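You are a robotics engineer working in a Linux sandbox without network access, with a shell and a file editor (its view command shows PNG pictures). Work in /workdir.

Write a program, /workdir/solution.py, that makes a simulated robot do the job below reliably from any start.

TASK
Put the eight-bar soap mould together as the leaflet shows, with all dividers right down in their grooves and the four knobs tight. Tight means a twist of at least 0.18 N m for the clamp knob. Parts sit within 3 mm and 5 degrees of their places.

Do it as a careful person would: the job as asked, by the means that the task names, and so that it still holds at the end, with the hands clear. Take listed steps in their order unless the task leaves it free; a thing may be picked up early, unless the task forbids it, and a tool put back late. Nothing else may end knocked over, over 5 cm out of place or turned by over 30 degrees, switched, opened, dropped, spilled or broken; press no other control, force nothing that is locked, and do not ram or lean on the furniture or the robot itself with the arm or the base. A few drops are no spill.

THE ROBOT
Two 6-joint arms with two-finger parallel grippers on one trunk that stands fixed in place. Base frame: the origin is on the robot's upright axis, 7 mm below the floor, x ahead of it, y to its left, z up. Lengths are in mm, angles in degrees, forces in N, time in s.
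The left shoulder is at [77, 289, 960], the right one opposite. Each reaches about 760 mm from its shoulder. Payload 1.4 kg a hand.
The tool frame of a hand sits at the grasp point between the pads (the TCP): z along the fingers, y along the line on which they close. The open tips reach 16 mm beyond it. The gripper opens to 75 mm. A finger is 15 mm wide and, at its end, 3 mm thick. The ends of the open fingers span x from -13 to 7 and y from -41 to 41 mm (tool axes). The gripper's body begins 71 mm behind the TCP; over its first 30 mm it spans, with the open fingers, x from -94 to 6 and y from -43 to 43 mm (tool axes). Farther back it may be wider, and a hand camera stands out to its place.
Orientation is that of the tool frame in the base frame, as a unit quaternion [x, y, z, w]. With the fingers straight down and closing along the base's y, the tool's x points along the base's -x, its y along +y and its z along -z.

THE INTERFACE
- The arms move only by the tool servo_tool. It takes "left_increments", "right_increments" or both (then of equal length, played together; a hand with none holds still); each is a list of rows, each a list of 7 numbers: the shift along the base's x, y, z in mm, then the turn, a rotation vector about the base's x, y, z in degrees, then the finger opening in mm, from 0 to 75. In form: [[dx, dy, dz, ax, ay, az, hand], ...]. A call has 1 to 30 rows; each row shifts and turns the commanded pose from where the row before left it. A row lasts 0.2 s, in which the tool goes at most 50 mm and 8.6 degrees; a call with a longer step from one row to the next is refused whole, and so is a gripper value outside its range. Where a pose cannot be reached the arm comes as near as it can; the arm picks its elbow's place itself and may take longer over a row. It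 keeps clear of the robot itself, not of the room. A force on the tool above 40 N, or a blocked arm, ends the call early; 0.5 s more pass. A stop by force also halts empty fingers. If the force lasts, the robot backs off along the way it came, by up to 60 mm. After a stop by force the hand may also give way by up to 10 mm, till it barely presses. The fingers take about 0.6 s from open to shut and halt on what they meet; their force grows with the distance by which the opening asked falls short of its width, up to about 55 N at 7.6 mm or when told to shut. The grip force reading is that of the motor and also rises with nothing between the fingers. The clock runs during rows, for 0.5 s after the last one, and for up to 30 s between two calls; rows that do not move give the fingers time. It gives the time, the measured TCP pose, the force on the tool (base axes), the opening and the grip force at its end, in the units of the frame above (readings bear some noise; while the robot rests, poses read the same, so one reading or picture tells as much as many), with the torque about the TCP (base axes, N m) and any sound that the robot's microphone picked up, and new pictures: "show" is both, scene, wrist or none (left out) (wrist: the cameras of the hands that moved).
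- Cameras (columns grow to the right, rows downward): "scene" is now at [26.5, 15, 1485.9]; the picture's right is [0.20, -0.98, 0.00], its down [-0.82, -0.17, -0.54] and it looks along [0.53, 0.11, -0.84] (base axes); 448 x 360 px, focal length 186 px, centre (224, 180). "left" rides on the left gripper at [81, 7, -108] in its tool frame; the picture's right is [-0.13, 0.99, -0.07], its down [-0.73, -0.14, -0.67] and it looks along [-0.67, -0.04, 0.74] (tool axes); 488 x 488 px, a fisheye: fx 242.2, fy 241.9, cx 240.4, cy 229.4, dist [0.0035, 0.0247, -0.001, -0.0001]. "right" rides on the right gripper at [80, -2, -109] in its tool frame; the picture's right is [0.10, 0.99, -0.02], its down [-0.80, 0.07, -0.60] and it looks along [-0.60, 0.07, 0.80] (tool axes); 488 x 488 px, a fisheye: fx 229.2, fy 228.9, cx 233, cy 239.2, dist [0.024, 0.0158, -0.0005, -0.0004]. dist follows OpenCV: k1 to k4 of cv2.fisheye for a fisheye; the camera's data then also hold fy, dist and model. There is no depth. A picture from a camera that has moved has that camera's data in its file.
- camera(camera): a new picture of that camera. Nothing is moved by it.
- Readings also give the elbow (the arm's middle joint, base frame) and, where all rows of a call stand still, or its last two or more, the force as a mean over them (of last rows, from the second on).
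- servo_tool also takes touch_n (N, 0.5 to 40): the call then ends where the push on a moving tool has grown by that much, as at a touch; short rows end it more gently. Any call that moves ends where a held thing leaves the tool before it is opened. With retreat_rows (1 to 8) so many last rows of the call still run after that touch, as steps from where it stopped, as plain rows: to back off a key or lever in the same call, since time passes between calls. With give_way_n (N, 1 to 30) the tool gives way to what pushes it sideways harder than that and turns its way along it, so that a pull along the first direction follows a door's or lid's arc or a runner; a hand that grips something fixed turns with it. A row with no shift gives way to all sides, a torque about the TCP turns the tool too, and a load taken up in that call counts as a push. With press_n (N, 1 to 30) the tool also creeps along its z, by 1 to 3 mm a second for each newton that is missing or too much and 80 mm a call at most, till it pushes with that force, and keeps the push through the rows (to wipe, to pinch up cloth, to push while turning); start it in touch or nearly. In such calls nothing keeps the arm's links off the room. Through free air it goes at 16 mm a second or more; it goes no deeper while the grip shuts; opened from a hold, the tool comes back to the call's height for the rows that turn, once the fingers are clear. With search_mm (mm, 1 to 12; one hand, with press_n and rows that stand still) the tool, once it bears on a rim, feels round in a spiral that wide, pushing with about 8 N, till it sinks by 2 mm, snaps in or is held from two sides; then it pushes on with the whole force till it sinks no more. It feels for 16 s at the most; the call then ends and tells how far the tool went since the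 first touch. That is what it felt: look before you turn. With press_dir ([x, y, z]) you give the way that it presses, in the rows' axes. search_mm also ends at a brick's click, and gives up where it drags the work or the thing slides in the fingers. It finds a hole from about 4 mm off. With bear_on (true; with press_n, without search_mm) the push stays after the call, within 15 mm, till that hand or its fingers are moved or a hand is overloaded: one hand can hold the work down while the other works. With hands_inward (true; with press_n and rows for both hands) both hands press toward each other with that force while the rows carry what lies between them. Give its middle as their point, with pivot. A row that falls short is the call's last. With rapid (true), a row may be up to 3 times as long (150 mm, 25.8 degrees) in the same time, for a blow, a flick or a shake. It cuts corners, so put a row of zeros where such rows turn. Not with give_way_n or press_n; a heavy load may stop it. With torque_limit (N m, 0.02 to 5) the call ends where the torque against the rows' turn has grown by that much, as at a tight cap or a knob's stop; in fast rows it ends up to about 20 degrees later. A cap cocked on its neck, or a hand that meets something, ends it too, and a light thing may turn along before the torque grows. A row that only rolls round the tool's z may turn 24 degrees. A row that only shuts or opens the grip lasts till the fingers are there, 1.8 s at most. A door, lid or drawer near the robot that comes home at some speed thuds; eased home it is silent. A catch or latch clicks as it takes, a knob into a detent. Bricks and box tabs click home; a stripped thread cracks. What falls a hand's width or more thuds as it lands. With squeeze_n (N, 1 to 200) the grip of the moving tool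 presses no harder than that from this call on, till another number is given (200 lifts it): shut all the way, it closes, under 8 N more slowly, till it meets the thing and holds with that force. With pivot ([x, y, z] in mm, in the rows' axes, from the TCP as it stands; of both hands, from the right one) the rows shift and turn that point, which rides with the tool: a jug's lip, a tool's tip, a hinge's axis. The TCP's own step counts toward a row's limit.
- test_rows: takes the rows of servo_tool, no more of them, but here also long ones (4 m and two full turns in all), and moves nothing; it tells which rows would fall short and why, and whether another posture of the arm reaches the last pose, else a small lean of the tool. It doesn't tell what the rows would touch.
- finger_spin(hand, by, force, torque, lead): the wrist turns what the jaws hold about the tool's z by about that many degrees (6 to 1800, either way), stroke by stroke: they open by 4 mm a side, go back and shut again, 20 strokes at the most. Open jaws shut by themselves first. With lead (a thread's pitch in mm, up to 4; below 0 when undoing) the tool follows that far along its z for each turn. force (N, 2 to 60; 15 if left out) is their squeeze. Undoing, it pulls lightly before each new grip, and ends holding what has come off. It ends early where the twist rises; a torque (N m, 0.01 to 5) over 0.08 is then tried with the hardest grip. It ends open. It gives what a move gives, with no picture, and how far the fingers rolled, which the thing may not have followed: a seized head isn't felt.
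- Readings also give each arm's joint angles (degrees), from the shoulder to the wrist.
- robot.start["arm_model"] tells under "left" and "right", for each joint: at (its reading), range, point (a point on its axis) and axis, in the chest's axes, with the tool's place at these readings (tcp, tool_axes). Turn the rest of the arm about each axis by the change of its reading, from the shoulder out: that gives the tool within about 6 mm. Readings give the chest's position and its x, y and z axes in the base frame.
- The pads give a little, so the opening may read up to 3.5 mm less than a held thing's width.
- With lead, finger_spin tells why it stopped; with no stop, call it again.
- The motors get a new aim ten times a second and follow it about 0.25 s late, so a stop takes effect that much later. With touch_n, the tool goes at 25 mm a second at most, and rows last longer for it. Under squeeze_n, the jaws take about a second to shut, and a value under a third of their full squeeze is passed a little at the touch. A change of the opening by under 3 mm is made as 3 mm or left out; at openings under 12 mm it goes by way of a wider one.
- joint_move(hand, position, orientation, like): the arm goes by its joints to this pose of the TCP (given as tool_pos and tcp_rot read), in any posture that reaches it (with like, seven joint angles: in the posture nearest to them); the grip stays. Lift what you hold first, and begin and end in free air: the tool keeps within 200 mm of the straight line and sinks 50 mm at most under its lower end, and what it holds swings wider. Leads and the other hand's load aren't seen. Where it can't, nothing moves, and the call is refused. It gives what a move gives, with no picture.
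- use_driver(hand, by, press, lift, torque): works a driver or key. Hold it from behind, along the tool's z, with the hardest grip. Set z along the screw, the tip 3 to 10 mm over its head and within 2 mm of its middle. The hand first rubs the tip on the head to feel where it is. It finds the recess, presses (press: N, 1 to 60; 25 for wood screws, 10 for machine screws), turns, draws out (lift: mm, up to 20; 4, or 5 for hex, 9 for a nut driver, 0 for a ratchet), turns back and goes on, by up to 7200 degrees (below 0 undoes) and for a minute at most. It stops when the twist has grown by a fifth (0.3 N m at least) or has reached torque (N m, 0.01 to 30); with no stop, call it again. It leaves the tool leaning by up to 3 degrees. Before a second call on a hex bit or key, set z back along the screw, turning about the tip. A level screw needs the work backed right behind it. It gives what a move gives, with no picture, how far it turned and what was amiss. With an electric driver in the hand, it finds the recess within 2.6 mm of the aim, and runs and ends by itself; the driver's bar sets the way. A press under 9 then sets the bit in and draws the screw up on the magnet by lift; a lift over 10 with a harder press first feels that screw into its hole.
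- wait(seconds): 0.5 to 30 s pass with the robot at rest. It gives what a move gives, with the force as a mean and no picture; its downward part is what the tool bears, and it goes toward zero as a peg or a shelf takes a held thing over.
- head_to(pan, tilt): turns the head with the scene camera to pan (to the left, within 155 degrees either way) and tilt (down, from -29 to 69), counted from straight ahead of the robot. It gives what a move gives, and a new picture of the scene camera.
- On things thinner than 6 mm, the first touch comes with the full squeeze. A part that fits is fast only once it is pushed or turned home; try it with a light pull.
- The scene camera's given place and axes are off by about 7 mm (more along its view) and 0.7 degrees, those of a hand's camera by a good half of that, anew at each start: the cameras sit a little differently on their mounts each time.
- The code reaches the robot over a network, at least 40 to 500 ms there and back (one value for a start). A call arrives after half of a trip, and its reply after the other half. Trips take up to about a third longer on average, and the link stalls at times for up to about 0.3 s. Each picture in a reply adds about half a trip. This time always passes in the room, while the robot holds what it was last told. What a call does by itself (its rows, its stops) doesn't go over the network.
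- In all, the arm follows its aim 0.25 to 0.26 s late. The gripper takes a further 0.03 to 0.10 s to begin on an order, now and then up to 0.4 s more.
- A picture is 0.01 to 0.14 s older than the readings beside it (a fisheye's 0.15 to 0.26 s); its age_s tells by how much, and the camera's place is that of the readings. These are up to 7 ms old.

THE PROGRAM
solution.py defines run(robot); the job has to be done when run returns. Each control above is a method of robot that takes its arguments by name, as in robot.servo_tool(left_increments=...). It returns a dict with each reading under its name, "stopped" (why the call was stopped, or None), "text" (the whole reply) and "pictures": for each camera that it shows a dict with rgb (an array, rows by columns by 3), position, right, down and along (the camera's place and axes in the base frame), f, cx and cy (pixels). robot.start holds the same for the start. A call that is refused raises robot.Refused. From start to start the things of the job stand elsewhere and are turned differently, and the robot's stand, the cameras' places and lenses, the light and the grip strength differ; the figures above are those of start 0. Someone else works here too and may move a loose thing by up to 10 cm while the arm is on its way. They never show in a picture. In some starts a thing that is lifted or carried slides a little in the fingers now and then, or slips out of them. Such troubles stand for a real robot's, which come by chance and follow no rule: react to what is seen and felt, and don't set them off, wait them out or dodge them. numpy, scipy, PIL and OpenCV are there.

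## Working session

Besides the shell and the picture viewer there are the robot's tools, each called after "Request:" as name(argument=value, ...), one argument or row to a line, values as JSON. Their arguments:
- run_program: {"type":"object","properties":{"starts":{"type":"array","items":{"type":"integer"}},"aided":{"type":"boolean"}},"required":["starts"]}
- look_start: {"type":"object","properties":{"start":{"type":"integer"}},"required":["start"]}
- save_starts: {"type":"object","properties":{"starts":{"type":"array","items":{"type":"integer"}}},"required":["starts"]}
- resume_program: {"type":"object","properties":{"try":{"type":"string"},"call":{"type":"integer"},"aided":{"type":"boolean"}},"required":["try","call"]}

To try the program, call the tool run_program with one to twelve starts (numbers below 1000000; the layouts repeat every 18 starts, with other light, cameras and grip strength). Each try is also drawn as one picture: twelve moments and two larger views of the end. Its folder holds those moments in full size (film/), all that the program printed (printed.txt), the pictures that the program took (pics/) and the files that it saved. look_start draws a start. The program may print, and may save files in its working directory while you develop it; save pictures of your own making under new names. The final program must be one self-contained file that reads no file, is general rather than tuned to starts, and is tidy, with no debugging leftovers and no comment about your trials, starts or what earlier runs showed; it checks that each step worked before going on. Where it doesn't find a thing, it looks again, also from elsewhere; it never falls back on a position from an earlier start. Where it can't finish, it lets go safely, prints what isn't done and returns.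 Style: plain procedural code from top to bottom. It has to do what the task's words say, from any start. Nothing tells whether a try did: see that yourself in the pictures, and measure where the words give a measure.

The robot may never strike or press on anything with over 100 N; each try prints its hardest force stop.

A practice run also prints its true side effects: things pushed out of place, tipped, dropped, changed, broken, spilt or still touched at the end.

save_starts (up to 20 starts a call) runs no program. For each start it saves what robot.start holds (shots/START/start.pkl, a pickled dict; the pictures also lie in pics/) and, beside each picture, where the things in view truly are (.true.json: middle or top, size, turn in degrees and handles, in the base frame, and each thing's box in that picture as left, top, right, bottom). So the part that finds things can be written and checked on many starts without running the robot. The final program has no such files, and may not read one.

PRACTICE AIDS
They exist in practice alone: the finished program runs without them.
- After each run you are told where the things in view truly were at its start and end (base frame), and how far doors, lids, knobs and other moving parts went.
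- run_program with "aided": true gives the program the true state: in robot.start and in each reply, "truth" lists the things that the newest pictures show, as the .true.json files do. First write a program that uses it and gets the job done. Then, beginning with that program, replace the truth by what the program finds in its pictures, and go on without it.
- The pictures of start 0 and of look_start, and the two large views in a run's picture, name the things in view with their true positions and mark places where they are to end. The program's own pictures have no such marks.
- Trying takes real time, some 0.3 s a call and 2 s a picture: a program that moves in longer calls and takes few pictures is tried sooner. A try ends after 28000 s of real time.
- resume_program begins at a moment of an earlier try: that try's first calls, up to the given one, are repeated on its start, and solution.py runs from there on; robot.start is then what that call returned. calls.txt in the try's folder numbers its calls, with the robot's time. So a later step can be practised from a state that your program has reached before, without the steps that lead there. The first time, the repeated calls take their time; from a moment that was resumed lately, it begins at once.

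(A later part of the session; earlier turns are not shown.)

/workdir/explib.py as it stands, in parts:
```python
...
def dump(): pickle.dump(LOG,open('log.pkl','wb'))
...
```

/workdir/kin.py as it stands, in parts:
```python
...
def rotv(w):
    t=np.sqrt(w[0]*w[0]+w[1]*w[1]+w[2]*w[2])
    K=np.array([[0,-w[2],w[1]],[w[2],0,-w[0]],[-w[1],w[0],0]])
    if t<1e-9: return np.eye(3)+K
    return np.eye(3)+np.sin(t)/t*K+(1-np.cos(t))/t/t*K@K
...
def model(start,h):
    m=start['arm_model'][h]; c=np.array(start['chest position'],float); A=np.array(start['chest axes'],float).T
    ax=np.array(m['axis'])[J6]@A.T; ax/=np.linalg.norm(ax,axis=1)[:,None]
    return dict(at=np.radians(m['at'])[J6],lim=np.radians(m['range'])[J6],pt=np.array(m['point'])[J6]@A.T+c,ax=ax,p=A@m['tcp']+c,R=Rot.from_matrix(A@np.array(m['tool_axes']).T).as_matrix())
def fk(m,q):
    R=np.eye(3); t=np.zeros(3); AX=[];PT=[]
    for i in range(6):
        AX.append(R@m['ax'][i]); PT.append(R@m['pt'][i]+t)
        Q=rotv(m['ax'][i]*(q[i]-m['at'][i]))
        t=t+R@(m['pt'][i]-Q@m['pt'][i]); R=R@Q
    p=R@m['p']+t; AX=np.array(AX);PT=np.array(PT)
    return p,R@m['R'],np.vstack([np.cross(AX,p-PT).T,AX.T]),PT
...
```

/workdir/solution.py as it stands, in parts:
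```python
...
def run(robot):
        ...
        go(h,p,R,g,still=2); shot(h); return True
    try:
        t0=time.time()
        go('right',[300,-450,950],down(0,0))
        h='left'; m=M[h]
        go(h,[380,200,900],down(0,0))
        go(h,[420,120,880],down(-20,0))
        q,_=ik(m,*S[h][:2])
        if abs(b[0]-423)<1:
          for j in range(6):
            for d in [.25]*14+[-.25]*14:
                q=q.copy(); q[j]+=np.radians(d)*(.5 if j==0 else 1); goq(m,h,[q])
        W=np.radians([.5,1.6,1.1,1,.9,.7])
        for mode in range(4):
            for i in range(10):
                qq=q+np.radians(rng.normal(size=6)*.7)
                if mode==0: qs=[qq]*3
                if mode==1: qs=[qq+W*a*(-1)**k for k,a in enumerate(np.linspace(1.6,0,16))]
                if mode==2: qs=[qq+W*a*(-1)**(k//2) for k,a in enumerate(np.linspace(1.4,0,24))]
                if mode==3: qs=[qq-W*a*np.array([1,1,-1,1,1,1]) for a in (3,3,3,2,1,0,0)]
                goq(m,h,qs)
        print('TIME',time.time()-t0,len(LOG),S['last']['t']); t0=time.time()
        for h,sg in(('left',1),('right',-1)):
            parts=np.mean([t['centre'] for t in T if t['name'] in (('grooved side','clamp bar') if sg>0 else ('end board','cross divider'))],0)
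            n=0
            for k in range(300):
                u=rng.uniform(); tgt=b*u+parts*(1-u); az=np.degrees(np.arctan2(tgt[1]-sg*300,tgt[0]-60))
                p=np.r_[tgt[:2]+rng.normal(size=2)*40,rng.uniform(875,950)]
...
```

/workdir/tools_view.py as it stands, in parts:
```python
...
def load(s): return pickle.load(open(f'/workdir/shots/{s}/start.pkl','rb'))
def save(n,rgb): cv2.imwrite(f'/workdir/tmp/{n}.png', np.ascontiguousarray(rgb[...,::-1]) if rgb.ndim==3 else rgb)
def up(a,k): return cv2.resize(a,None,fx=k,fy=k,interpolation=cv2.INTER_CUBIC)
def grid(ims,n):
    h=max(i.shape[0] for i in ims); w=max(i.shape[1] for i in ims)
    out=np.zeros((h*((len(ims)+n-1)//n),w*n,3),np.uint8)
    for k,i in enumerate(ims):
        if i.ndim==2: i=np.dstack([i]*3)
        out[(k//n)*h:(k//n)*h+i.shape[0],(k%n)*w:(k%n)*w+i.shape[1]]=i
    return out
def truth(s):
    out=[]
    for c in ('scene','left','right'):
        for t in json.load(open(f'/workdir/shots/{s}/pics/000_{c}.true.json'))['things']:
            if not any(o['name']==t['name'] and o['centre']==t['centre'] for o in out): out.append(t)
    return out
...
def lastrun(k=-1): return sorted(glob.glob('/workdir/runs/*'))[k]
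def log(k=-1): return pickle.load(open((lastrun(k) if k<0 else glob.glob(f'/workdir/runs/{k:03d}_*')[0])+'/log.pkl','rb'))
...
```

Request:
run_program(
  starts=[0,6,9],
  aided=true,
)

```text
start 0: the program crashed; ended at 145 s after 182 calls; force stops 0; side effects: none; picture: runs/007_start0/film.png
truly, at the start (base frame, mm): mould base middle [423.0, 66.0, 791.0], turned -88.0 degrees; grooved side middle [404.0, 344.0, 777.0], turned -162.0 degrees; clamp bar middle [396.0, 487.0, 760.0], turned -73.0 degrees; grooved side middle [418.0, 302.0, 777.0], turned -162.0 degrees; clamp bar middle [377.0, 426.0, 760.0], turned -77.0 degrees; long divider middle [391.0, 385.0, 777.0], turned -162.0 degrees; end board middle [476.0, -158.0, 777.0], turned 98.0 degrees; end board middle [482.0, -201.0, 777.0], turned 98.0 degrees; cross divider middle [490.0, -259.0, 777.0], turned -175.0 degrees; cross divider middle [495.0, -287.0, 777.0], turned -172.0 degrees; cross divider middle [488.0, -318.0, 777.0], turned -169.0 degrees; clamp knob middle [308.0, -156.0, 757.0], turned 25.0 degrees; clamp knob middle [369.0, -229.0, 764.0], turned -92.0 degrees; clamp knob middle [373.0, -281.0, 764.0], turned 162.0 degrees; clamp knob middle [357.0, -353.0, 764.0], turned -157.0 degrees; long parts board middle [390.0, 386.0, 759.0], turned -72.0 degrees
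truly, at the end (base frame, mm): mould base middle [423.0, 66.0, 791.0], turned -88.0 degrees; grooved side middle [404.0, 344.0, 777.0], turned -162.0 degrees; clamp bar middle [396.0, 487.0, 760.0], turned -73.0 degrees; grooved side middle [418.0, 302.0, 777.0], turned -162.0 degrees; clamp bar middle [377.0, 426.0, 760.0], turned -77.0 degrees; long divider middle [391.0, 385.0, 777.0], turned -162.0 degrees; end board middle [476.0, -158.0, 777.0], turned 98.0 degrees; end board middle [482.0, -201.0, 777.0], turned 98.0 degrees; cross divider middle [490.0, -259.0, 777.0], turned -175.0 degrees; cross divider middle [495.0, -287.0, 777.0], turned -172.0 degrees; cross divider middle [488.0, -318.0, 777.0], turned -169.0 degrees; clamp knob middle [308.0, -156.0, 757.0], turned 25.0 degrees; clamp knob middle [369.0, -229.0, 764.0], turned -92.0 degrees; clamp knob middle [373.0, -281.0, 764.0], turned 162.0 degrees; clamp knob middle [357.0, -353.0, 764.0], turned -157.0 degrees; soap mould leaflet middle [706.0, 69.0, 879.0], turned -79.0 degrees
Traceback (most recent call last):
  File "solution.py", line 110, in run
    goq(m,h,qs)
    ~~~^^^^^^^^
  File "solution.py", line 74, in goq
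    r=call('servo_tool',**{h+'_increments':rows},**kw); S['last']=r; S[h]=[p0,R0,g]
  File "solution.py", line 40, in call
    return note(name,kw,getattr(S['robot'],name)(**kw))
                        ~~~~~~~~~~~~~~~~~~~~~~~~^^^^^^
Refused: row 2 steps farther than a row can; nothing moved

start 6: the program crashed; ended at 18 s after 14 calls; force stops 0; side effects: none; picture: runs/007_start6/film.png
truly, at the start (base frame, mm): mould base middle [475.0, 10.0, 780.0], turned -98.0 degrees; grooved side middle [492.0, 264.0, 766.0], turned 172.0 degrees; clamp bar middle [510.0, 418.0, 747.0], turned 76.0 degrees; grooved side middle [494.0, 210.0, 766.0], turned 167.0 degrees; clamp bar middle [514.0, 357.0, 747.0], turned 82.0 degrees; long divider middle [499.0, 309.0, 765.0], turned 172.0 degrees; end board middle [447.0, -197.0, 766.0], turned 82.0 degrees; end board middle [440.0, -243.0, 766.0], turned 82.0 degrees; cross divider middle [434.0, -288.0, 765.0], turned 172.0 degrees; cross divider middle [416.0, -315.0, 765.0], turned 170.0 degrees; cross divider middle [412.0, -362.0, 765.0], turned 175.0 degrees; clamp knob middle [321.0, -190.0, 751.0], turned 20.0 degrees; clamp knob middle [298.0, -244.0, 751.0], turned -95.0 degrees; clamp knob middle [292.0, -313.0, 751.0], turned -96.0 degrees; clamp knob middle [263.0, -359.0, 751.0], turned -166.0 degrees; short parts board middle [403.0, -282.0, 746.0], turned -98.0 degrees
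truly, at the end (base frame, mm): mould base middle [475.0, 10.0, 780.0], turned -98.0 degrees; grooved side middle [492.0, 264.0, 766.0], turned 172.0 degrees; clamp bar middle [510.0, 418.0, 747.0], turned 76.0 degrees; grooved side middle [494.0, 210.0, 766.0], turned 167.0 degrees; clamp bar middle [514.0, 357.0, 747.0], turned 82.0 degrees; long divider middle [499.0, 309.0, 765.0], turned 172.0 degrees; end board middle [447.0, -197.0, 766.0], turned 82.0 degrees; end board middle [440.0, -243.0, 766.0], turned 82.0 degrees; cross divider middle [434.0, -288.0, 765.0], turned 172.0 degrees; cross divider middle [416.0, -315.0, 765.0], turned 170.0 degrees; cross divider middle [412.0, -362.0, 765.0], turned 175.0 degrees; clamp knob middle [321.0, -190.0, 751.0], turned 20.0 degrees; clamp knob middle [298.0, -244.0, 751.0], turned -95.0 degrees; clamp knob middle [292.0, -313.0, 751.0], turned -96.0 degrees; clamp knob middle [263.0, -359.0, 751.0], turned -166.0 degrees; long parts board middle [499.0, 310.0, 746.0], turned -98.0 degrees
Traceback (most recent call last):
  File "solution.py", line 110, in run
    goq(m,h,qs)
    ~~~^^^^^^^^
  File "solution.py", line 74, in goq
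    r=call('servo_tool',**{h+'_increments':rows},**kw); S['last']=r; S[h]=[p0,R0,g]
  File "solution.py", line 40, in call
    return note(name,kw,getattr(S['robot'],name)(**kw))
                        ~~~~~~~~~~~~~~~~~~~~~~~~^^^^^^
Refused: row 2 steps farther than a row can; nothing moved

start 9: the program crashed; ended at 18 s after 14 calls; force stops 0; side effects: none; picture: runs/007_start9/film.png
truly, at the start (base frame, mm): mould base middle [458.0, 121.0, 787.0], turned -178.0 degrees; grooved side middle [447.0, 370.0, 773.0], turned -176.0 degrees; clamp bar middle [424.0, 528.0, 756.0], turned 83.0 degrees; grooved side middle [462.0, 322.0, 773.0], turned -2.0 degrees; clamp bar middle [441.0, 456.0, 756.0], turned 94.0 degrees; long divider middle [444.0, 413.0, 773.0], turned -176.0 degrees; end board middle [516.0, -100.0, 773.0], turned 98.0 degrees; end board middle [522.0, -143.0, 773.0], turned 98.0 degrees; cross divider middle [528.0, -186.0, 773.0], turned -157.0 degrees; cross divider middle [535.0, -229.0, 773.0], turned -172.0 degrees; cross divider middle [541.0, -254.0, 773.0], turned -170.0 degrees; clamp knob middle [388.0, -134.0, 760.0], turned 146.0 degrees; clamp knob middle [404.0, -183.0, 760.0], turned -137.0 degrees; clamp knob middle [418.0, -225.0, 760.0], turned -145.0 degrees; clamp knob middle [402.0, -271.0, 760.0], turned -12.0 degrees; long parts board middle [444.0, 414.0, 755.0], turned -86.0 degrees
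truly, at the end (base frame, mm): mould base middle [458.0, 121.0, 787.0], turned -178.0 degrees; grooved side middle [447.0, 370.0, 773.0], turned -176.0 degrees; clamp bar middle [424.0, 528.0, 756.0], turned 83.0 degrees; grooved side middle [462.0, 322.0, 773.0], turned -2.0 degrees; clamp bar middle [441.0, 456.0, 756.0], turned 94.0 degrees; long divider middle [444.0, 413.0, 773.0], turned -176.0 degrees; end board middle [516.0, -100.0, 773.0], turned 98.0 degrees; end board middle [522.0, -143.0, 773.0], turned 98.0 degrees; cross divider middle [528.0, -186.0, 773.0], turned -157.0 degrees; cross divider middle [535.0, -229.0, 773.0], turned -172.0 degrees; cross divider middle [541.0, -254.0, 773.0], turned -170.0 degrees; clamp knob middle [388.0, -134.0, 760.0], turned 146.0 degrees; clamp knob middle [404.0, -183.0, 760.0], turned -137.0 degrees; clamp knob middle [418.0, -225.0, 760.0], turned -145.0 degrees; clamp knob middle [402.0, -271.0, 760.0], turned -12.0 degrees; long parts board middle [444.0, 414.0, 755.0], turned -86.0 degrees
Traceback (most recent call last):
  File "solution.py", line 110, in run
    goq(m,h,qs)
    ~~~^^^^^^^^
  File "solution.py", line 74, in goq
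    r=call('servo_tool',**{h+'_increments':rows},**kw); S['last']=r; S[h]=[p0,R0,g]
  File "solution.py", line 40, in call
    return note(name,kw,getattr(S['robot'],name)(**kw))
                        ~~~~~~~~~~~~~~~~~~~~~~~~^^^^^^
Refused: row 2 steps farther than a row can; nothing moved
```

```bash
cd /workdir; python3 -c "
from tools_view import *
import time
np.set_printoptions(precision=2,suppress=True,linewidth=200,floatmode='fixed')
a=np.load(lastrun(-3)+'/jl.npy')
for j in range(6):
    print('joint',j+1)
    for k in range(6):
        d=np.diff(a[max(0,j*28-1):j*28+28,7+k])*100
        if np.abs(d).max()>12: print(k+1,' '.join('%4d'%x for x in d))
    print('L',' '.join('%4d'%x for x in 100*(a[j*28:j*28+28,1+j]-a[j*28:j*28+28,7+j])))
for k in(-3,-2,-1):
  a=np.load(lastrun(k)+'/jl.npy')[-40:]
  for m in range(4):
    e=a[m*10:m*10+10,1:7]-a[m*10:m*10+10,7:13]; print(m,e.mean(0),e.std(0))
t0=time.time();a=np.random.rand(1000,1000); a@a; [np.exp(a) for i in range(100)];print(time.time()-t0)
"
```

```text
joint 1
1    8    0    9   18   11   36    0    4    4    7   14   29   15    0   -2   -6  -14   -6   -3    0   -5   -4  -31   -5  -25  -17   -5
2   13   -3    0   -8   10   -8    0   -1    0   -1    3    0   -2    5    0   -4    0    1    1    6   -4    0    3    0   -3    1    2
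3  -17    3    3   10  -10    4    0    3    1    0    0   -2    4  -24    0    5   -1    0    0   -7    6   -2   -3    0    4   -3   -5
4   -1   -3   -4    0    6    4    0   -4    1    1   -2   20   -6   14    0   -4   -1    0   -1   15   -5    0    0    0    0    2    2
6   -2    0  -32    1    0    1    0  -13   -3    3    1   -1    5    0   -1   -2    0   -2   -7   21   -7    2   -2   -2   -1    7   -2
L   14   18   31   34   29   29    5   18   25   33   38   36   19   16    3   -6  -12  -10  -16  -25  -38  -45  -53  -34  -41  -28  -23  -30
joint 2
2   -6    8    0   26   26   25   46    0   36   -1   32   21   33   -7   17   10  -12    9   -1   -8    4    0   -7  -18  -21    6  -27  -44
3   29   -4    1    0   -8    3   -4    3   -1   17   -2   17   -4   20  -13  -21    7   -3    0   11  -13   -8   12    1   -3  -10   -9    4
4  -11   10   -3    5    5   -3    6   -5    4  -23    1    0   12  -18    7   19  -20   -1   -3  -17   12   10  -16   -2    0    9    7   -7
6    7   -6    0   10  -12    0    0    0   -8    0    4   -4    0    0    1    5   -1    1   -3    1   -2    1    3    1   -6    0   -4    0
L   47   63   88   87   85   85   63   88   76  103   96   99   90  123   80   45   32   -2  -25  -41  -71  -97 -115 -121 -125 -156 -154 -134
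joint 3
1   -1    3   15  -13   -4    3   11  -11   -3    4   -7    6    7   -4    6   -2   -2   -3    1    1   -6    0    5    5   -8    0   -5    0
2   -6  -21  -21   -5   -3    2   -4   -7    8   -7    7   -8    8   -7    6    0    1   -9    5   -1   -4   12   -1   -3    6    1   -2    1
3    2   31   57   16   -4   41   29   20  -13   22   41   42    4    8  -10    1  -11    0  -10    0  -75  -50  -21  -39  -15  -29  -11  -14
4   -2    0    6  -15   28   -8    0  -11   31  -10   23  -30   29  -13   12   -6    5  -30   10   -3   -2   20  -11    7   10    4  -25    1
6    0    1    6   -5   -2    0    0    0   -1    2   12   -7    3   -2    2    0   -1   -1    0    0    2    0   -1    2    1    0   -2    0
L   22   16  -16   -8   21    5    1    5   44   46   29   12   32   48   34    7   -6  -31  -46  -71  -21    4    0   15    6   10   -2  -13
joint 4
1   -1    2    3    3   -4    3    3   -2    2   -4    0   -2    0    0    0    3   -2   17  -12    1   -4    3    1   -1   -6    2    6   -7
2   -4   -2    4   -3    4   -7    0   -6    9    0   -3    2   -8    6    0    0    1    0   -4    7    5  -12    6    0   -7    3    1   -5
3    1    6  -22    3   -5    8   -4    9   -7   -6    5    0   10  -11    0    0   -1  -22   11   -4  -10   10   -8    1    0    0    2    4
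4    0   -2   75   -3   40  -15   25   -9   31   42   -2   36   -8   71   -3   -6   -2   -4  -50    4    9  -48    8  -20  -11   -1  -77  -36
6    0    0    1   -3    2   -3    1   -1    0   -1    4  -11    0    4    0   -3    0   13   -5    0   -7    6    0    0   -2    1    3   -4
L   24   51    0   29   14   54   54   89   83   65   93   81  114   67   45   27    4  -16    9  -20  -55  -31  -65  -70  -83 -106  -53  -41
joint 5
1    2   -3    6   -2   -6    4   -2   10   -5    4   -8   -2    7   -4    0   -7    6    0    3   -3   11  -14   22    0  -21   17   -4    9
2    1    0    6    0   -3   -1    1    0   -2  -21    7   -1   -1    0    0   -1    8    0   -7    5    1    7   -2   -5    7   -4   -3    2
3    0    9   -8    0    0    7    0    1    1   51   -4   -1    4    0    0   -5   -5   -1    8   -6    0  -33    1    4   -4   -1    4   -3
4    0   -6    4    0    0   -9   -1    2   -7  -43   12   -2   -4    0    0   -5    9    0   -6    7    0   21  -10   -5    3   -1   -2    1
5   12   -3   34   -1    8   46    0   53    0   40   18    2   76    0    0   -1   -4    0  -22  -30   -1  -36  -25    0  -47    2  -35  -27
L    3   31   21   48   64   43   67   39   63   47   54   76   25   51   26    2  -17  -42  -45  -40  -63  -52  -52  -77  -54  -81  -71  -69
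joint 6
1  -17   -1    9    8  -12   14  -13    6  -10    0    3   12  -10    0    2    0    0    0    1    0   -7   -5    6    4   -2    3   -3    0
3   -1    0    2  -27    7   -2    0   13   -6    3    3   -3    3    0   10    0   -7    0    0    0   -1    0    0    0    0   -2    0   -1
4    1    0   -5   24    0   -1    2  -13    8   -3    0   -3    3    0   -6    0    7    0    0    0   -2    3    2   -2   -1   -1    2   -1
5  -34    0   11    0   -3    2   -5    5   -7    0    2   -1    1    0    0    0    0    0    0    0    1   -2    0    2    0    0    0    0
6    8    0   20   46    0   54    0   40    0   48    6   65   -4    0    1    0    0    0  -16    0  -30  -39    8  -67    3  -62    3    0
L    6   32   36   15   40   10   35   20   44   21   39    0   29   54   28    3  -21  -46  -55  -80  -75  -60  -94  -51  -80  -43  -71  -97
0 [-0.20 -0.59  0.06 -0.06 -0.48  0.18] [0.07 0.03 0.11 0.10 0.12 0.17]
1 [-0.19 -0.58  0.04 -0.10 -0.41  0.15] [0.04 0.02 0.05 0.03 0.01 0.30]
2 [-0.17 -0.58  0.04 -0.12 -0.41 -0.71] [0.04 0.01 0.01 0.01 0.01 0.17]
3 [-0.06 -0.34  0.14 -0.14 -0.32 -0.17] [0.30 0.41 0.30 0.56 0.35 0.31]
0 [-0.05  0.04  0.35 -0.16 -0.18 -0.14] [0.39 0.37 0.25 0.38 0.29 0.31]
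1 [nan nan nan nan nan nan] [nan nan nan nan nan nan]
2 [nan nan nan nan nan nan] [nan nan nan nan nan nan]
3 [nan nan nan nan nan nan] [nan nan nan nan nan nan]
0 [ 0.22  0.52 -0.07 -0.06 -0.07  0.05] [0.30 0.32 0.43 0.38 0.36 0.30]
1 [nan nan nan nan nan nan] [nan nan nan nan nan nan]
2 [nan nan nan nan nan nan] [nan nan nan nan nan nan]
3 [nan nan nan nan nan nan] [nan nan nan nan nan nan]
1.6194591522216797<string>:15: RuntimeWarning: Mean of empty slice.
numpy/_core/_methods.py:136: RuntimeWarning: invalid value encountered in divide
  ret = um.true_divide(
numpy/_core/_methods.py:222: RuntimeWarning: Degrees of freedom <= 0 for slice
  ret = _var(a, axis=axis, dtype=dtype, out=out, ddof=ddof,
numpy/_core/_methods.py:180: RuntimeWarning: invalid value encountered in divide
  arrmean = um.true_divide(arrmean, div, out=arrmean,
numpy/_core/_methods.py:211: RuntimeWarning: invalid value encountered in divide
  ret = um.true_divide(
```

```bash
cd /workdir; python3 -c "
from tools_view import *
L=log(-3)
for n,k,r in L[4+28*4+6:4+28*6-10]: print(np.round(k['left_increments'][0][:6],2),r['left_tool_pos'],r['left_joint angles'],r['left_force'])
"; sed -i 's/W=np.radians(\[.5,1.6,1.1,1,.9,.7\])/W=np.radians([.5,1.6,-1.1,-1,.9,.7])/; s/np.array(\[1,1,-1,1,1,1\]) for a in (3,3,3/np.array([1,1,1,-1,1,1]) for a in (1.5,3,3,3/; s/if abs(b\[0\]-423)<1/if False/' solution.py
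```

```text
[ 0.32  0.65  0.    0.22 -0.11  0.  ] [419.3, 123.1, 875.4] [26.0, 42.7, 0.0, 70.0, 68.3, 91.1, 5.9] [2.1, -0.8, -0.7]
[ 0.32  0.65  0.    0.22 -0.11  0.  ] [419.5, 123.9, 875.4] [26.1, 42.7, 0.0, 70.0, 68.3, 91.6, 5.9] [-1.6, 1.7, -1.3]
[ 0.32  0.65  0.01  0.22 -0.11  0.  ] [419.9, 124.1, 875.5] [26.0, 42.7, 0.0, 70.0, 68.2, 91.6, 5.9] [0.8, -1.1, 0.2]
[ 0.32  0.65  0.01  0.22 -0.11  0.  ] [420.0, 125.0, 874.7] [26.1, 42.4, 0.0, 70.5, 67.8, 92.0, 5.9] [5.9, -2.9, 0.3]
[ 0.32  0.65  0.01  0.22 -0.11  0.  ] [420.2, 126.2, 874.5] [26.0, 42.5, 0.0, 70.5, 67.9, 92.2, 5.9] [-0.2, 0.3, -0.6]
[ 0.32  0.65  0.02  0.22 -0.11  0.  ] [420.5, 126.4, 874.6] [26.0, 42.5, 0.0, 70.5, 67.9, 92.2, 5.9] [-0.8, 0.2, -0.6]
[ 0.32  0.65  0.02  0.22 -0.11  0.  ] [421.2, 127.9, 874.6] [26.1, 42.5, 0.0, 70.5, 67.8, 93.0, 5.9] [1.3, -0.7, -0.9]
[ 0.32  0.65  0.02  0.22 -0.11  0.  ] [421.3, 128.2, 874.6] [26.0, 42.5, 0.0, 70.5, 67.8, 93.0, 5.9] [0.3, 0.3, -1.2]
[-0.32 -0.65 -0.02 -0.22  0.11 -0.  ] [421.3, 128.2, 874.6] [26.0, 42.5, 0.0, 70.5, 67.8, 93.0, 5.9] [1.3, 0.2, -0.7]
[-0.32 -0.65 -0.02 -0.22  0.11 -0.  ] [422.0, 128.4, 874.8] [26.0, 42.5, 0.0, 70.5, 67.8, 93.0, 5.9] [4.9, -2.8, -0.5]
[-0.32 -0.65 -0.02 -0.22  0.11 -0.  ] [421.5, 127.9, 874.5] [26.0, 42.5, 0.0, 70.4, 67.9, 92.9, 5.9] [-2.0, 1.2, -1.1]
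[-0.32 -0.65 -0.01 -0.22  0.11 -0.  ] [421.6, 127.9, 874.6] [26.0, 42.5, 0.0, 70.4, 67.9, 92.9, 5.9] [-1.2, 0.5, -1.4]
[-0.32 -0.65 -0.01 -0.22  0.11 -0.  ] [421.1, 127.1, 874.8] [26.0, 42.5, 0.0, 70.5, 67.8, 92.7, 5.9] [2.0, -0.7, 0.1]
[-0.32 -0.65 -0.01 -0.22  0.11 -0.  ] [420.8, 126.7, 874.7] [26.0, 42.5, 0.0, 70.4, 67.9, 92.4, 5.9] [-0.5, 0.2, -0.4]
[-0.32 -0.65 -0.   -0.22  0.11 -0.  ] [420.4, 125.9, 874.6] [26.1, 42.5, 0.0, 70.4, 67.9, 92.4, 5.9] [-1.8, 0.8, -1.5]
[-0.32 -0.65 -0.   -0.22  0.11 -0.  ] [421.0, 125.6, 875.5] [26.0, 42.6, 0.0, 70.1, 68.1, 92.0, 6.0] [-5.7, 2.4, -1.3]
[-0.32 -0.65  0.   -0.22  0.11 -0.  ] [420.3, 123.4, 875.5] [26.2, 42.6, 0.0, 70.1, 68.0, 91.8, 5.9] [-2.2, 1.1, -0.5]
[-0.32 -0.65  0.01 -0.22  0.11 -0.  ] [420.4, 123.4, 875.7] [26.2, 42.5, 0.0, 70.1, 67.9, 91.8, 5.9] [0.9, 0.7, -0.4]
[-0.32 -0.65  0.01 -0.22  0.11 -0.  ] [420.4, 123.5, 875.4] [26.0, 42.6, 0.0, 70.1, 68.0, 91.3, 6.0] [-1.4, 0.0, -0.6]
[-0.32 -0.65  0.01 -0.22  0.11 -0.  ] [420.1, 122.3, 875.7] [26.1, 42.5, 0.0, 70.1, 68.0, 91.3, 6.0] [-0.8, -0.5, -0.5]
[-0.32 -0.65  0.02 -0.22  0.11 -0.  ] [419.7, 121.8, 875.8] [26.1, 42.5, 0.0, 70.1, 67.9, 91.0, 6.0] [0.8, -0.1, -0.2]
[-0.32 -0.65  0.02 -0.22  0.11 -0.  ] [419.1, 120.4, 875.7] [26.2, 42.5, 0.0, 70.1, 68.0, 90.7, 6.0] [-1.6, 0.9, -1.4]
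[-0.07 -0.18  0.   -0.    0.    0.25] [419.2, 120.5, 875.7] [26.0, 42.5, 0.0, 70.1, 68.0, 90.4, 6.1] [0.6, -0.2, -0.3]
[-0.06 -0.18  0.   -0.    0.    0.25] [419.3, 120.6, 875.7] [26.0, 42.5, 0.0, 70.1, 68.0, 90.4, 6.1] [0.8, -1.6, -0.3]
[-0.06 -0.18  0.   -0.    0.    0.25] [419.2, 120.1, 875.8] [26.1, 42.5, 0.0, 70.1, 67.9, 90.5, 6.3] [3.4, -1.7, -0.8]
[-0.06 -0.18  0.   -0.    0.    0.25] [419.0, 119.1, 876.6] [26.2, 42.5, 0.0, 69.8, 68.2, 90.5, 6.7] [2.7, -1.8, 0.3]
[-0.06 -0.18  0.   -0.    0.    0.25] [419.1, 120.0, 876.7] [26.1, 42.5, 0.0, 69.9, 68.2, 90.4, 6.8] [0.9, -0.3, 0.1]
[-0.06 -0.18  0.   -0.    0.    0.25] [418.8, 118.6, 877.2] [26.2, 42.5, 0.0, 69.9, 68.1, 90.5, 7.3] [4.2, -1.7, 0.2]
[-0.06 -0.18  0.   -0.    0.    0.25] [419.0, 119.4, 876.8] [26.1, 42.5, 0.0, 69.9, 68.2, 90.4, 7.3] [1.7, -1.2, -0.1]
[-0.06 -0.18  0.   -0.    0.    0.25] [418.7, 118.8, 876.7] [26.1, 42.5, 0.0, 70.0, 68.0, 90.5, 7.7] [5.6, -2.5, 0.9]
[-0.06 -0.18  0.   -0.    0.    0.25] [418.8, 119.3, 876.4] [26.0, 42.5, 0.0, 69.9, 68.1, 90.4, 7.7] [0.1, -0.9, 0.0]
[-0.06 -0.18  0.   -0.    0.    0.25] [418.8, 119.0, 876.5] [26.0, 42.5, 0.0, 70.0, 68.1, 90.4, 8.2] [2.2, -1.0, 0.6]
[-0.06 -0.18  0.   -0.    0.    0.25] [418.5, 118.9, 876.3] [26.1, 42.5, 0.0, 70.0, 68.1, 90.4, 8.3] [0.4, -0.4, 0.3]
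[-0.06 -0.18  0.   -0.    0.    0.25] [418.2, 117.4, 876.2] [26.2, 42.5, 0.0, 70.0, 68.1, 90.4, 8.9] [4.3, -1.7, 0.2]
[-0.06 -0.18  0.   -0.    0.    0.25] [418.3, 118.3, 876.3] [26.1, 42.5, 0.0, 70.0, 68.1, 90.4, 8.9] [1.6, -1.2, 0.0]
[-0.05 -0.18  0.   -0.    0.    0.25] [418.3, 118.3, 876.4] [26.1, 42.5, 0.0, 70.0, 68.1, 90.4, 8.9] [2.0, -0.7, 0.3]
[ 0.05  0.18 -0.    0.   -0.   -0.25] [418.0, 118.2, 876.3] [26.1, 42.5, 0.0, 70.1, 68.0, 90.4, 8.9] [2.9, -1.3, -0.2]
[ 0.06  0.18 -0.    0.   -0.   -0.25] [418.0, 118.2, 876.2] [26.1, 42.5, 0.0, 70.1, 68.0, 90.4, 8.9] [2.2, -1.3, 0.5]
[ 0.06  0.18 -0.    0.   -0.   -0.25] [418.0, 118.2, 876.2] [26.1, 42.5, 0.0, 70.0, 68.1, 90.4, 8.9] [1.5, -0.7, -0.7]
[ 0.06  0.18 -0.    0.   -0.   -0.25] [418.0, 118.2, 876.2] [26.1, 42.5, 0.0, 70.0, 68.1, 90.4, 8.9] [1.6, -0.7, -0.1]
```

Request:
run_program(
  starts=[6,9],
  aided=true,
)

```text
start 6: the program ran to its end; ended at 242 s after 122 calls; force stops 0; side effects: none; picture: runs/008_start6/film.png
truly, at the start (base frame, mm): mould base middle [475.0, 10.0, 780.0], turned -98.0 degrees; grooved side middle [492.0, 264.0, 766.0], turned 172.0 degrees; clamp bar middle [510.0, 418.0, 747.0], turned 76.0 degrees; grooved side middle [494.0, 210.0, 766.0], turned 167.0 degrees; clamp bar middle [514.0, 357.0, 747.0], turned 82.0 degrees; long divider middle [499.0, 309.0, 765.0], turned 172.0 degrees; end board middle [447.0, -197.0, 766.0], turned 82.0 degrees; end board middle [440.0, -243.0, 766.0], turned 82.0 degrees; cross divider middle [434.0, -288.0, 765.0], turned 172.0 degrees; cross divider middle [416.0, -315.0, 765.0], turned 170.0 degrees; cross divider middle [412.0, -362.0, 765.0], turned 175.0 degrees; clamp knob middle [321.0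, -190.0, 751.0], turned 20.0 degrees; clamp knob middle [298.0, -244.0, 751.0], turned -95.0 degrees; clamp knob middle [292.0, -313.0, 751.0], turned -96.0 degrees; clamp knob middle [263.0, -359.0, 751.0], turned -166.0 degrees; short parts board middle [403.0, -282.0, 746.0], turned -98.0 degrees
truly, at the end (base frame, mm): mould base middle [475.0, 10.0, 780.0], turned -98.0 degrees; grooved side middle [492.0, 264.0, 766.0], turned 172.0 degrees; clamp bar middle [510.0, 418.0, 747.0], turned 76.0 degrees; grooved side middle [494.0, 210.0, 766.0], turned 167.0 degrees; long divider middle [499.0, 309.0, 765.0], turned 172.0 degrees; end board middle [447.0, -197.0, 766.0], turned 82.0 degrees; end board middle [440.0, -243.0, 766.0], turned 82.0 degrees; cross divider middle [434.0, -288.0, 765.0], turned 172.0 degrees; cross divider middle [416.0, -315.0, 765.0], turned 170.0 degrees; cross divider middle [412.0, -362.0, 765.0], turned 175.0 degrees; clamp knob middle [321.0, -190.0, 751.0], turned 20.0 degrees; clamp knob middle [298.0, -244.0, 751.0], turned -95.0 degrees; clamp knob middle [292.0, -313.0, 751.0], turned -96.0 degrees; clamp knob middle [263.0, -359.0, 751.0], turned -166.0 degrees; short parts board middle [403.0, -282.0, 746.0], turned -98.0 degrees; long parts board middle [499.0, 310.0, 746.0], turned -98.0 degrees
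TIME 92.52767300605774 44 132.3
TIME 84.40806365013123 105 223.7
left t 239.6 cmd [370.  50. 900.] err [ 4.5  0.2 -0.2] [-0.33 -0.16 25.73] F [4.6, -4.3, 1.3] [0.02, 0.03, 0.04] g 39.7 0.0 None
TIME 17.85826325416565 123 241.9
TIME 1.3064773082733154 2

start 9: the program ran to its end; ended at 264 s after 122 calls; force stops 0; side effects: none; picture: runs/008_start9/film.png
truly, at the start (base frame, mm): mould base middle [458.0, 121.0, 787.0], turned -178.0 degrees; grooved side middle [447.0, 370.0, 773.0], turned -176.0 degrees; clamp bar middle [424.0, 528.0, 756.0], turned 83.0 degrees; grooved side middle [462.0, 322.0, 773.0], turned -2.0 degrees; clamp bar middle [441.0, 456.0, 756.0], turned 94.0 degrees; long divider middle [444.0, 413.0, 773.0], turned -176.0 degrees; end board middle [516.0, -100.0, 773.0], turned 98.0 degrees; end board middle [522.0, -143.0, 773.0], turned 98.0 degrees; cross divider middle [528.0, -186.0, 773.0], turned -157.0 degrees; cross divider middle [535.0, -229.0, 773.0], turned -172.0 degrees; cross divider middle [541.0, -254.0, 773.0], turned -170.0 degrees; clamp knob middle [388.0, -134.0, 760.0], turned 146.0 degrees; clamp knob middle [404.0, -183.0, 760.0], turned -137.0 degrees; clamp knob middle [418.0, -225.0, 760.0], turned -145.0 degrees; clamp knob middle [402.0, -271.0, 760.0], turned -12.0 degrees; long parts board middle [444.0, 414.0, 755.0], turned -86.0 degrees
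truly, at the end (base frame, mm): mould base middle [458.0, 121.0, 787.0], turned -178.0 degrees; grooved side middle [447.0, 370.0, 773.0], turned -176.0 degrees; clamp bar middle [424.0, 528.0, 756.0], turned 83.0 degrees; grooved side middle [462.0, 322.0, 773.0], turned -2.0 degrees; long divider middle [444.0, 413.0, 773.0], turned -176.0 degrees; end board middle [516.0, -100.0, 773.0], turned 98.0 degrees; end board middle [522.0, -143.0, 773.0], turned 98.0 degrees; cross divider middle [528.0, -186.0, 773.0], turned -157.0 degrees; cross divider middle [535.0, -229.0, 773.0], turned -172.0 degrees; cross divider middle [541.0, -254.0, 773.0], turned -170.0 degrees; clamp knob middle [388.0, -134.0, 760.0], turned 146.0 degrees; clamp knob middle [404.0, -183.0, 760.0], turned -137.0 degrees; clamp knob middle [418.0, -225.0, 760.0], turned -145.0 degrees; clamp knob middle [402.0, -271.0, 760.0], turned -12.0 degrees; short parts board middle [498.0, -189.0, 755.0], turned -82.0 degrees; long parts board middle [444.0, 414.0, 755.0], turned -86.0 degrees
TIME 94.00452756881714 44 138.0
TIME 89.0268669128418 105 241.4
left t 260.6 cmd [370.  50. 900.] err [-0.6  5.1 -7.4] [ 0.9   0.57 19.38] F [-0.5, -0.3, -0.5] [-0.03, 0.02, 0.04] g 39.8 0.1 None
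TIME 19.14287495613098 123 263.4
TIME 1.1519265174865723 2
```

```bash
cd /workdir; python3 -c "
from tools_view import *; from kin import *
np.set_printoptions(precision=2,suppress=True,linewidth=200,floatmode='fixed')
m=model(load(0),'left')
for k in(-2,-1):
  a=np.load(lastrun(k)+'/jl.npy')[-40:]
  for i in range(4):
    b=a[i*10:i*10+10]; e=b[:,1:7]-b[:,7:13]; E=np.array([fk(m,np.radians(x[7:13]))[0]-fk(m,np.radians(x[1:7]))[0] for x in b]); print(i,e.mean(0),e.std(0),E.mean(0),E.std(0))
"
```

```text
0 [-0.04  0.20  0.35 -0.15 -0.20 -0.13] [0.38 0.37 0.28 0.47 0.24 0.31] [ 1.35 -0.42  2.65] [2.63 2.90 2.45]
1 [ 0.04 -0.10 -0.14 -0.08  0.09  0.10] [0.06 0.18 0.23 0.21 0.04 0.08] [-0.98  0.58 -1.07] [0.46 0.58 0.85]
2 [ 0.02 -0.37  0.37 -0.24 -0.12 -0.01] [0.08 0.17 0.24 0.17 0.11 0.11] [ 0.45  0.34 -0.97] [0.62 0.54 0.92]
3 [ 0.31  0.63 -0.16  0.35  0.32  0.44] [0.08 0.18 0.31 0.19 0.16 0.11] [2.07 0.79 3.41] [0.46 0.59 0.58]
0 [ 0.23  0.45 -0.03 -0.14 -0.04  0.08] [0.30 0.32 0.44 0.30 0.31 0.31] [0.72 1.65 2.97] [2.36 2.23 2.69]
1 [-0.00 -0.31 -0.13  0.07 -0.10 -0.15] [0.05 0.23 0.37 0.25 0.05 0.11] [-0.63  0.47 -2.61] [1.05 0.78 1.74]
2 [-0.05 -0.45  0.12 -0.04 -0.24 -0.19] [0.04 0.16 0.35 0.18 0.10 0.09] [-0.11  0.29 -2.54] [0.99 0.61 2.04]
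3 [ 0.29  0.48 -0.17  0.33  0.39  0.25] [0.12 0.19 0.28 0.17 0.16 0.13] [1.56 0.48 2.42] [0.44 0.85 0.59]
```

```bash
cd /workdir
cat > cal0.py <<'E'
import numpy as np, cv2, pickle, glob, time
from kin import *
from tools_view import save,grid,up,truth
from scipy.ndimage import maximum_filter1d, gaussian_filter1d
D=dict(bl=303,bw=217,bh=16,ll=213,lw=158,lh=0.3,sx=131.5,sy=88,sr=3,st=86,
 sl=287,sw=18,sh=45,gd=6,gx=112.5,gw=13.5,nx=54,nw=5.5,nd=6,hr=3.7,hx=131.5,hy=0,
 el=170,ew=12,eh=45,egw=5.5,egd=4.5,dl=221,dw=4,dh=44,dx=54,dsw=5.5,dsd=22,cl=170,cw=4,ch=44,csw=5.5,csd=22,
 rl=208,rw=32,rh=10,rx=88,rr=3.7,ry=0,kf=28,kh=18,kr=3.2,
 Ll=303,Lw=232,Lh=8,Sl=252,Sw=232)
def seg(a,b,n,r=0):
    a=np.array(a,float);b=np.array(b,float);u=(np.arange(n)+.5)/n
    return np.c_[a+u[:,None]*(b-a),np.tile((b-a)/np.linalg.norm(b-a),(n,1)),np.full(n,r)]
CNT={}
def prism(key,poly,lo,hi,ax=2):
    out=[]; f=lambda p,h:np.insert(np.array(p,float),ax,h)
    for i,p in enumerate(poly):
        q=poly[(i+1)%len(poly)]
        n=CNT.setdefault((key,i),max(1,int(np.hypot(p[0]-q[0],p[1]-q[1])/4))); m=CNT.setdefault((key,'h'),max(1,int((hi-lo)/4)))
        out+=[seg(f(p,hi),f(q,hi),n)]
        if hi>lo: out+=[seg(f(p,lo),f(q,lo),n),seg(f(p,lo),f(p,hi),m)]
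    return out
def rect(l,w): return [(-l/2,-w/2),(l/2,-w/2),(l/2,w/2),(-l/2,w/2)]
def ring(x,y,z,r,n=10):
    a=np.arange(n)*2*np.pi/n; return np.c_[x+r*np.cos(a),y+r*np.sin(a),z+0*a,-np.sin(a),np.cos(a),0*a,0*a]
def comb(key,l,a,b,cuts,lo,hi,ax):
    poly=[(l/2,b),(l/2,a),(-l/2,a),(-l/2,b)]; xs=[-l/2]; B=[]
    for x,w,c in cuts: poly+=[(x-w/2,b),(x-w/2,c),(x+w/2,c),(x+w/2,b)]; xs+=[x-w/2,x+w/2]
    xs+=[l/2]; R=[(xs[i],xs[i+1],min(a,b),max(a,b)) for i in range(0,len(xs),2)]
    if cuts: R+=[(-l/2,l/2,min(a,cuts[0][2]),max(a,cuts[0][2]))]
    return prism(key,poly,lo,hi,ax),[[np.insert([r[0],r[2]*1.],ax,lo),np.insert([r[1],r[3]*1.],ax,hi)] for r in R]
def shapes(D):
    g=type('G',(),D); S={}
    e,b=comb('b',g.bl,-g.bw/2,g.bw/2,[],0,g.bh,2); e+=prism('li',rect(g.ll,g.lw),g.bh+g.lh,g.bh+g.lh)
    for x in(-g.sx,g.sx):
        for y in(-g.sy,g.sy):
            e+=[seg([x,y,g.bh+3],[x,y,g.st],16,r) for r in(g.sr,-g.sr)]
    S['mould base']=e,b
    w=g.sw/2
    e,b=comb('s',g.sl,-w,w,[(-g.gx,g.gw,w-g.gd),(-g.nx,g.nw,w-g.nd),(0,g.nw,w-g.nd),(g.nx,g.nw,w-g.nd),(g.gx,g.gw,w-g.gd)],0,g.sh,2)
    S['grooved side']=e+[ring(x,g.hy,g.sh,g.hr) for x in(-g.hx,g.hx)],b
    S['end board']=comb('e',g.el,-g.ew/2,g.ew/2,[(0,g.egw,g.ew/2-g.egd)],0,g.eh,2)
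    S['long divider']=comb('d',g.dl,0,g.dh,[(x,g.dsw,g.dh-g.dsd) for x in(-g.dx,0,g.dx)],-g.dw/2,g.dw/2,1)
    S['cross divider']=comb('c',g.cl,g.ch,0,[(0,g.csw,g.csd)],-g.cw/2,g.cw/2,1)
    e,b=comb('r',g.rl,-g.rw/2,g.rw/2,[],0,g.rh,2); S['clamp bar']=e+[ring(x,g.ry,g.rh,g.rr) for x in(-g.rx,g.rx)],b
    r=g.kf/2/np.cos(np.pi/6); a=np.arange(6)*np.pi/3
    S['clamp knob']=prism('k',list(zip(r*np.cos(a),r*np.sin(a))),0,g.kh)+[ring(0,0,g.kh,g.kr)],[[[-r/2,-g.kf/2,0],[r/2,g.kf/2,g.kh]],[[-r*.75,-g.kf/4,0],[r*.75,g.kf/4,g.kh]]]
    S['long parts board']=comb('L',g.Lw,-g.Ll/2,g.Ll/2,[],0,g.Lh,2)
    S['short parts board']=comb('S',g.Sw,-g.Sl/2,g.Sl/2,[],0,g.Lh,2)
    return {k:(np.vstack(e),np.array(b,float)) for k,(e,b) in S.items()}
def project(cam,X):
    if cam.get('model')=='fisheye':
        r=np.hypot(X[...,0],X[...,1])+1e-9; t=np.arctan2(r,X[...,2]); k=cam['dist']; u=t*t
        s=t*(1+u*(k[0]+u*(k[1]+u*(k[2]+u*k[3]))))/r
    else: s=1/np.maximum(X[...,2],1)
    return np.stack([cam['f']*s*X[...,0]+cam['cx'],cam.get('fy',cam['f'])*s*X[...,1]+cam['cy']],-1)
def grads(rgb):
    g=cv2.GaussianBlur(rgb.astype(np.float32),(0,0),0.6)
    return cv2.Scharr(g,cv2.CV_32F,1,0)/32,cv2.Scharr(g,cv2.CV_32F,0,1)/32
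def visible(v,bodies,S,s):
    R,c=v['R'],v['c']; X=[];T=[];I=[]
    for i,b in enumerate(bodies):
        e=S[b['name']][0]; x=e[:,:3]*s@b['R'].T+b['p']; t=e[:,3:6]@b['R'].T
        n=np.cross(t,x-c); x=x+n/np.linalg.norm(n,axis=1)[:,None]*e[:,6:]*s
        X.append(x);T.append(t);I.append(np.c_[np.full(len(e),i),np.arange(len(e))])
    X=np.vstack(X);T=np.vstack(T);I=np.vstack(I)
    Xc=(X-c)@R; U=project(v['cam'],Xc); h,w=v['mask'].shape
    ok=(U[:,0]>3)&(U[:,0]<w-4)&(U[:,1]>3)&(U[:,1]<h-4)&(Xc[:,2]>10)
    ok[ok]=v['mask'][U[ok,1].astype(int),U[ok,0].astype(int)]
    X,T,I,U=X[ok],T[ok],I[ok],U[ok]; ok=np.ones(len(X),bool)
    for b in bodies:
        o=(c-b['p'])@b['R']/s; d=(X-c)@b['R']/s; inv=1/(d+1e-12)
        for lo,hi in S[b['name']][1]:
            t0=(lo+.15-o)*inv;t1=(hi-.15-o)*inv
            a=np.minimum(t0,t1).max(1);z=np.maximum(t0,t1).min(1)
            ok&=~((a<z)&(a<(.985 if 'parts' in b['name'] else 1))&(z>0))
    return X[ok],T[ok],I[ok],U[ok]
def profiles(v,X,T,U,rad,step=.5):
    R,c=v['R'],v['c']
    G=np.stack([(project(v['cam'],(X+e*.05-c)@R)-U)/.05 for e in np.eye(3)],-1)
    t=np.einsum('nij,nj->ni',G,T); tl=np.linalg.norm(t,axis=1); t/=tl[:,None]+1e-9; n=np.c_[-t[:,1],t[:,0]]
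    g=np.einsum('ni,nij->nj',n,G); d=np.arange(-rad,rad+.01,step)
    P=(U[:,None]+d[None,:,None]*n[:,None]).astype(np.float32)
    gx=cv2.remap(v['gx'],P[...,0],P[...,1],cv2.INTER_CUBIC); gy=cv2.remap(v['gy'],P[...,0],P[...,1],cv2.INTER_CUBIC)
    a=np.linalg.norm(gx*n[:,0,None,None]+gy*n[:,1,None,None],axis=2); b=np.linalg.norm(gx*t[:,0,None,None]+gy*t[:,1,None,None],axis=2)
    pk=(a>=maximum_filter1d(a,3,axis=1))&(a>.45*maximum_filter1d(a,int(5/step)|1,axis=1))&(a>2.2*b)&(a>4); pk[:,[0,-1]]=False
    return n,g,d,a,pk,np.minimum(1,tl*4/3)
def nearest(d,a,pk):
    k=np.argmin(np.where(pk,np.abs(d),99),1).clip(1,len(d)-2); i=np.arange(len(k))
    l,m,r=a[i,k-1],a[i,k],a[i,k+1]
    return d[k]+(d[1]-d[0])*np.clip(.5*(l-r)/(l-2*m+r-1e-9),-.5,.5),pk[i,k]*m/(m+10)
def coarse(v,bodies,S,s,sp,sa,rad,rng=np.random.default_rng(0)):
    X,T,I,U=visible(v,bodies,S,s); k=rng.permutation(len(X))[:700]; X,T,U=X[k],T[k],U[k]
    n,g,d,a,pk,wt=profiles(v,X,T,U,rad,1.); J=(-np.c_[g,np.cross(X-v['c'],g)]*np.r_[[sp]*3,[sa]*3]).astype(np.float32)
    base=pk*a/(a+15)*wt[:,None]; mu=np.zeros(6);C=np.eye(6); off=(np.arange(len(X))*len(d))[:,None]
    Z=rng.normal(size=(3000,6))
    for it,sg in enumerate([3,2.5,2,1.5,1.2,1,.8,.8]):
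        sg=min(sg,rad/6); sc=gaussian_filter1d(base,sg,axis=1)-gaussian_filter1d(base,sg*4,axis=1); sc[:,[0,-1]]=0
        v_=sc.ravel()[off+np.clip(J@Z.T.astype(np.float32)+rad+.5,0,len(d)-1).astype(int)].sum(0)
        E=Z[np.argsort(-v_)[:30]]; best=E[0]
        Z=np.vstack([E,E[rng.integers(0,30,800)]+.6*(E[rng.integers(0,30,800)]-E[rng.integers(0,30,800)])*rng.uniform(0,1,(800,1))+rng.normal(size=(800,6))*.15*.7**it])
    v['c']=v['c']+best[:3]*sp; v['R']=rotv(best[3:]*sa)@v['R']
def draw(v,bodies,S,s,k=2):
    X,T,I,U=visible(v,bodies,S,s); n,g,d,a,pk,wt=profiles(v,X,T,U,3); r,w=nearest(d,a,pk)
    im=up(v['cam']['rgb'],k).copy()
    for u,ok in zip(U,(np.abs(r)<.8)&(w>0)): cv2.circle(im,(int(((u[0]+.5)*k-.5)*8),int(((u[1]+.5)*k-.5)*8)),7,(0,255,0) if ok else (255,0,0),-1,cv2.LINE_AA,3)
    return im[::-1,::-1]
def loadrun(path,st):
    L=pickle.load(open(path+'/log.pkl','rb')); T=truth(st)
    for k in (st+18,):
        for t in truth(k):
            if t['name'] not in [x['name'] for x in T]: T.append(t)
    for n,k,r in L:
        for t in r.get('truth',[]):
            if t['name'] not in [x['name'] for x in T]: T.append(t)
    s=np.mean([t['size'][0]/303 for t in T if t['name']=='mould base']); B=[]
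    for t in T:
        if 'leaflet' in t['name']: continue
        B.append(dict(name=t['name'],p=np.r_[t['centre'][:2],t['foot_top_z'][0]],R=rotv(np.radians([0,0,t['yaw']-(90 if t['name'] in('end board','clamp bar') else 0)]))))
        B[-1]['p0']=B[-1]['p'].copy(); B[-1]['R0']=B[-1]['R'].copy()
    V=[];prev=None
    for n,k,r in L:
        if 'left_tool_pos' in r: prev,last=(last if n!='start' else r),r
        for h,p in (r.get('pictures') or {}).items():
            if n=='start' or h=='scene': continue
            gx,gy=grads(p['rgb']); R=Rot.from_matrix(np.c_[p['right'],p['down'],p['along']]).as_matrix()
            V.append(dict(h=h,cam=p,R=R,c=p['position'].copy(),R0=R,c0=p['position'].copy(),gx=gx,gy=gy,r=last,prev=prev))
    for h in('left','right'):
        A=np.array([v['cam']['rgb'].max(2) for v in V if v['h']==h and v['r'][h+'_grip_width']>74]); m=(np.percentile(A,80,axis=0)<130).astype(np.uint8); m[330:]=1
        m=cv2.dilate(cv2.morphologyEx(m,cv2.MORPH_OPEN,np.ones((3,3))),np.ones((7,7)))==0
        for v in V:
            if v['h']==h: v['mask']=m
    return dict(B=B,V=V,s=s,start=L[0][2])
if __name__=='__main__':
    S=shapes(D); RS=[loadrun('runs/004_start0',0),loadrun('runs/008_start6',6),loadrun('runs/008_start9',9)]
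    RS[0]['V']=RS[0]['V'][5:]
    for Rn in RS:
        for v in Rn['V']:
            coarse(v,Rn['B'],S,Rn['s'],6,.04,40); coarse(v,Rn['B'],S,Rn['s'],4,.015,16); coarse(v,Rn['B'],S,Rn['s'],2,.006,8)
    pickle.dump(RS,open('tmp/rs.pkl','wb'))
    save('a',grid([draw(Rn['V'][k],Rn['B'],S,Rn['s'],1.6)[250:] for Rn,ks in zip(RS,((1,7),(3,20),(5,22))) for k in ks],2))
E
time python3 cal0.py
```

```text
real	0m37.796s
user	1m6.048s
sys	0m2.958s
```

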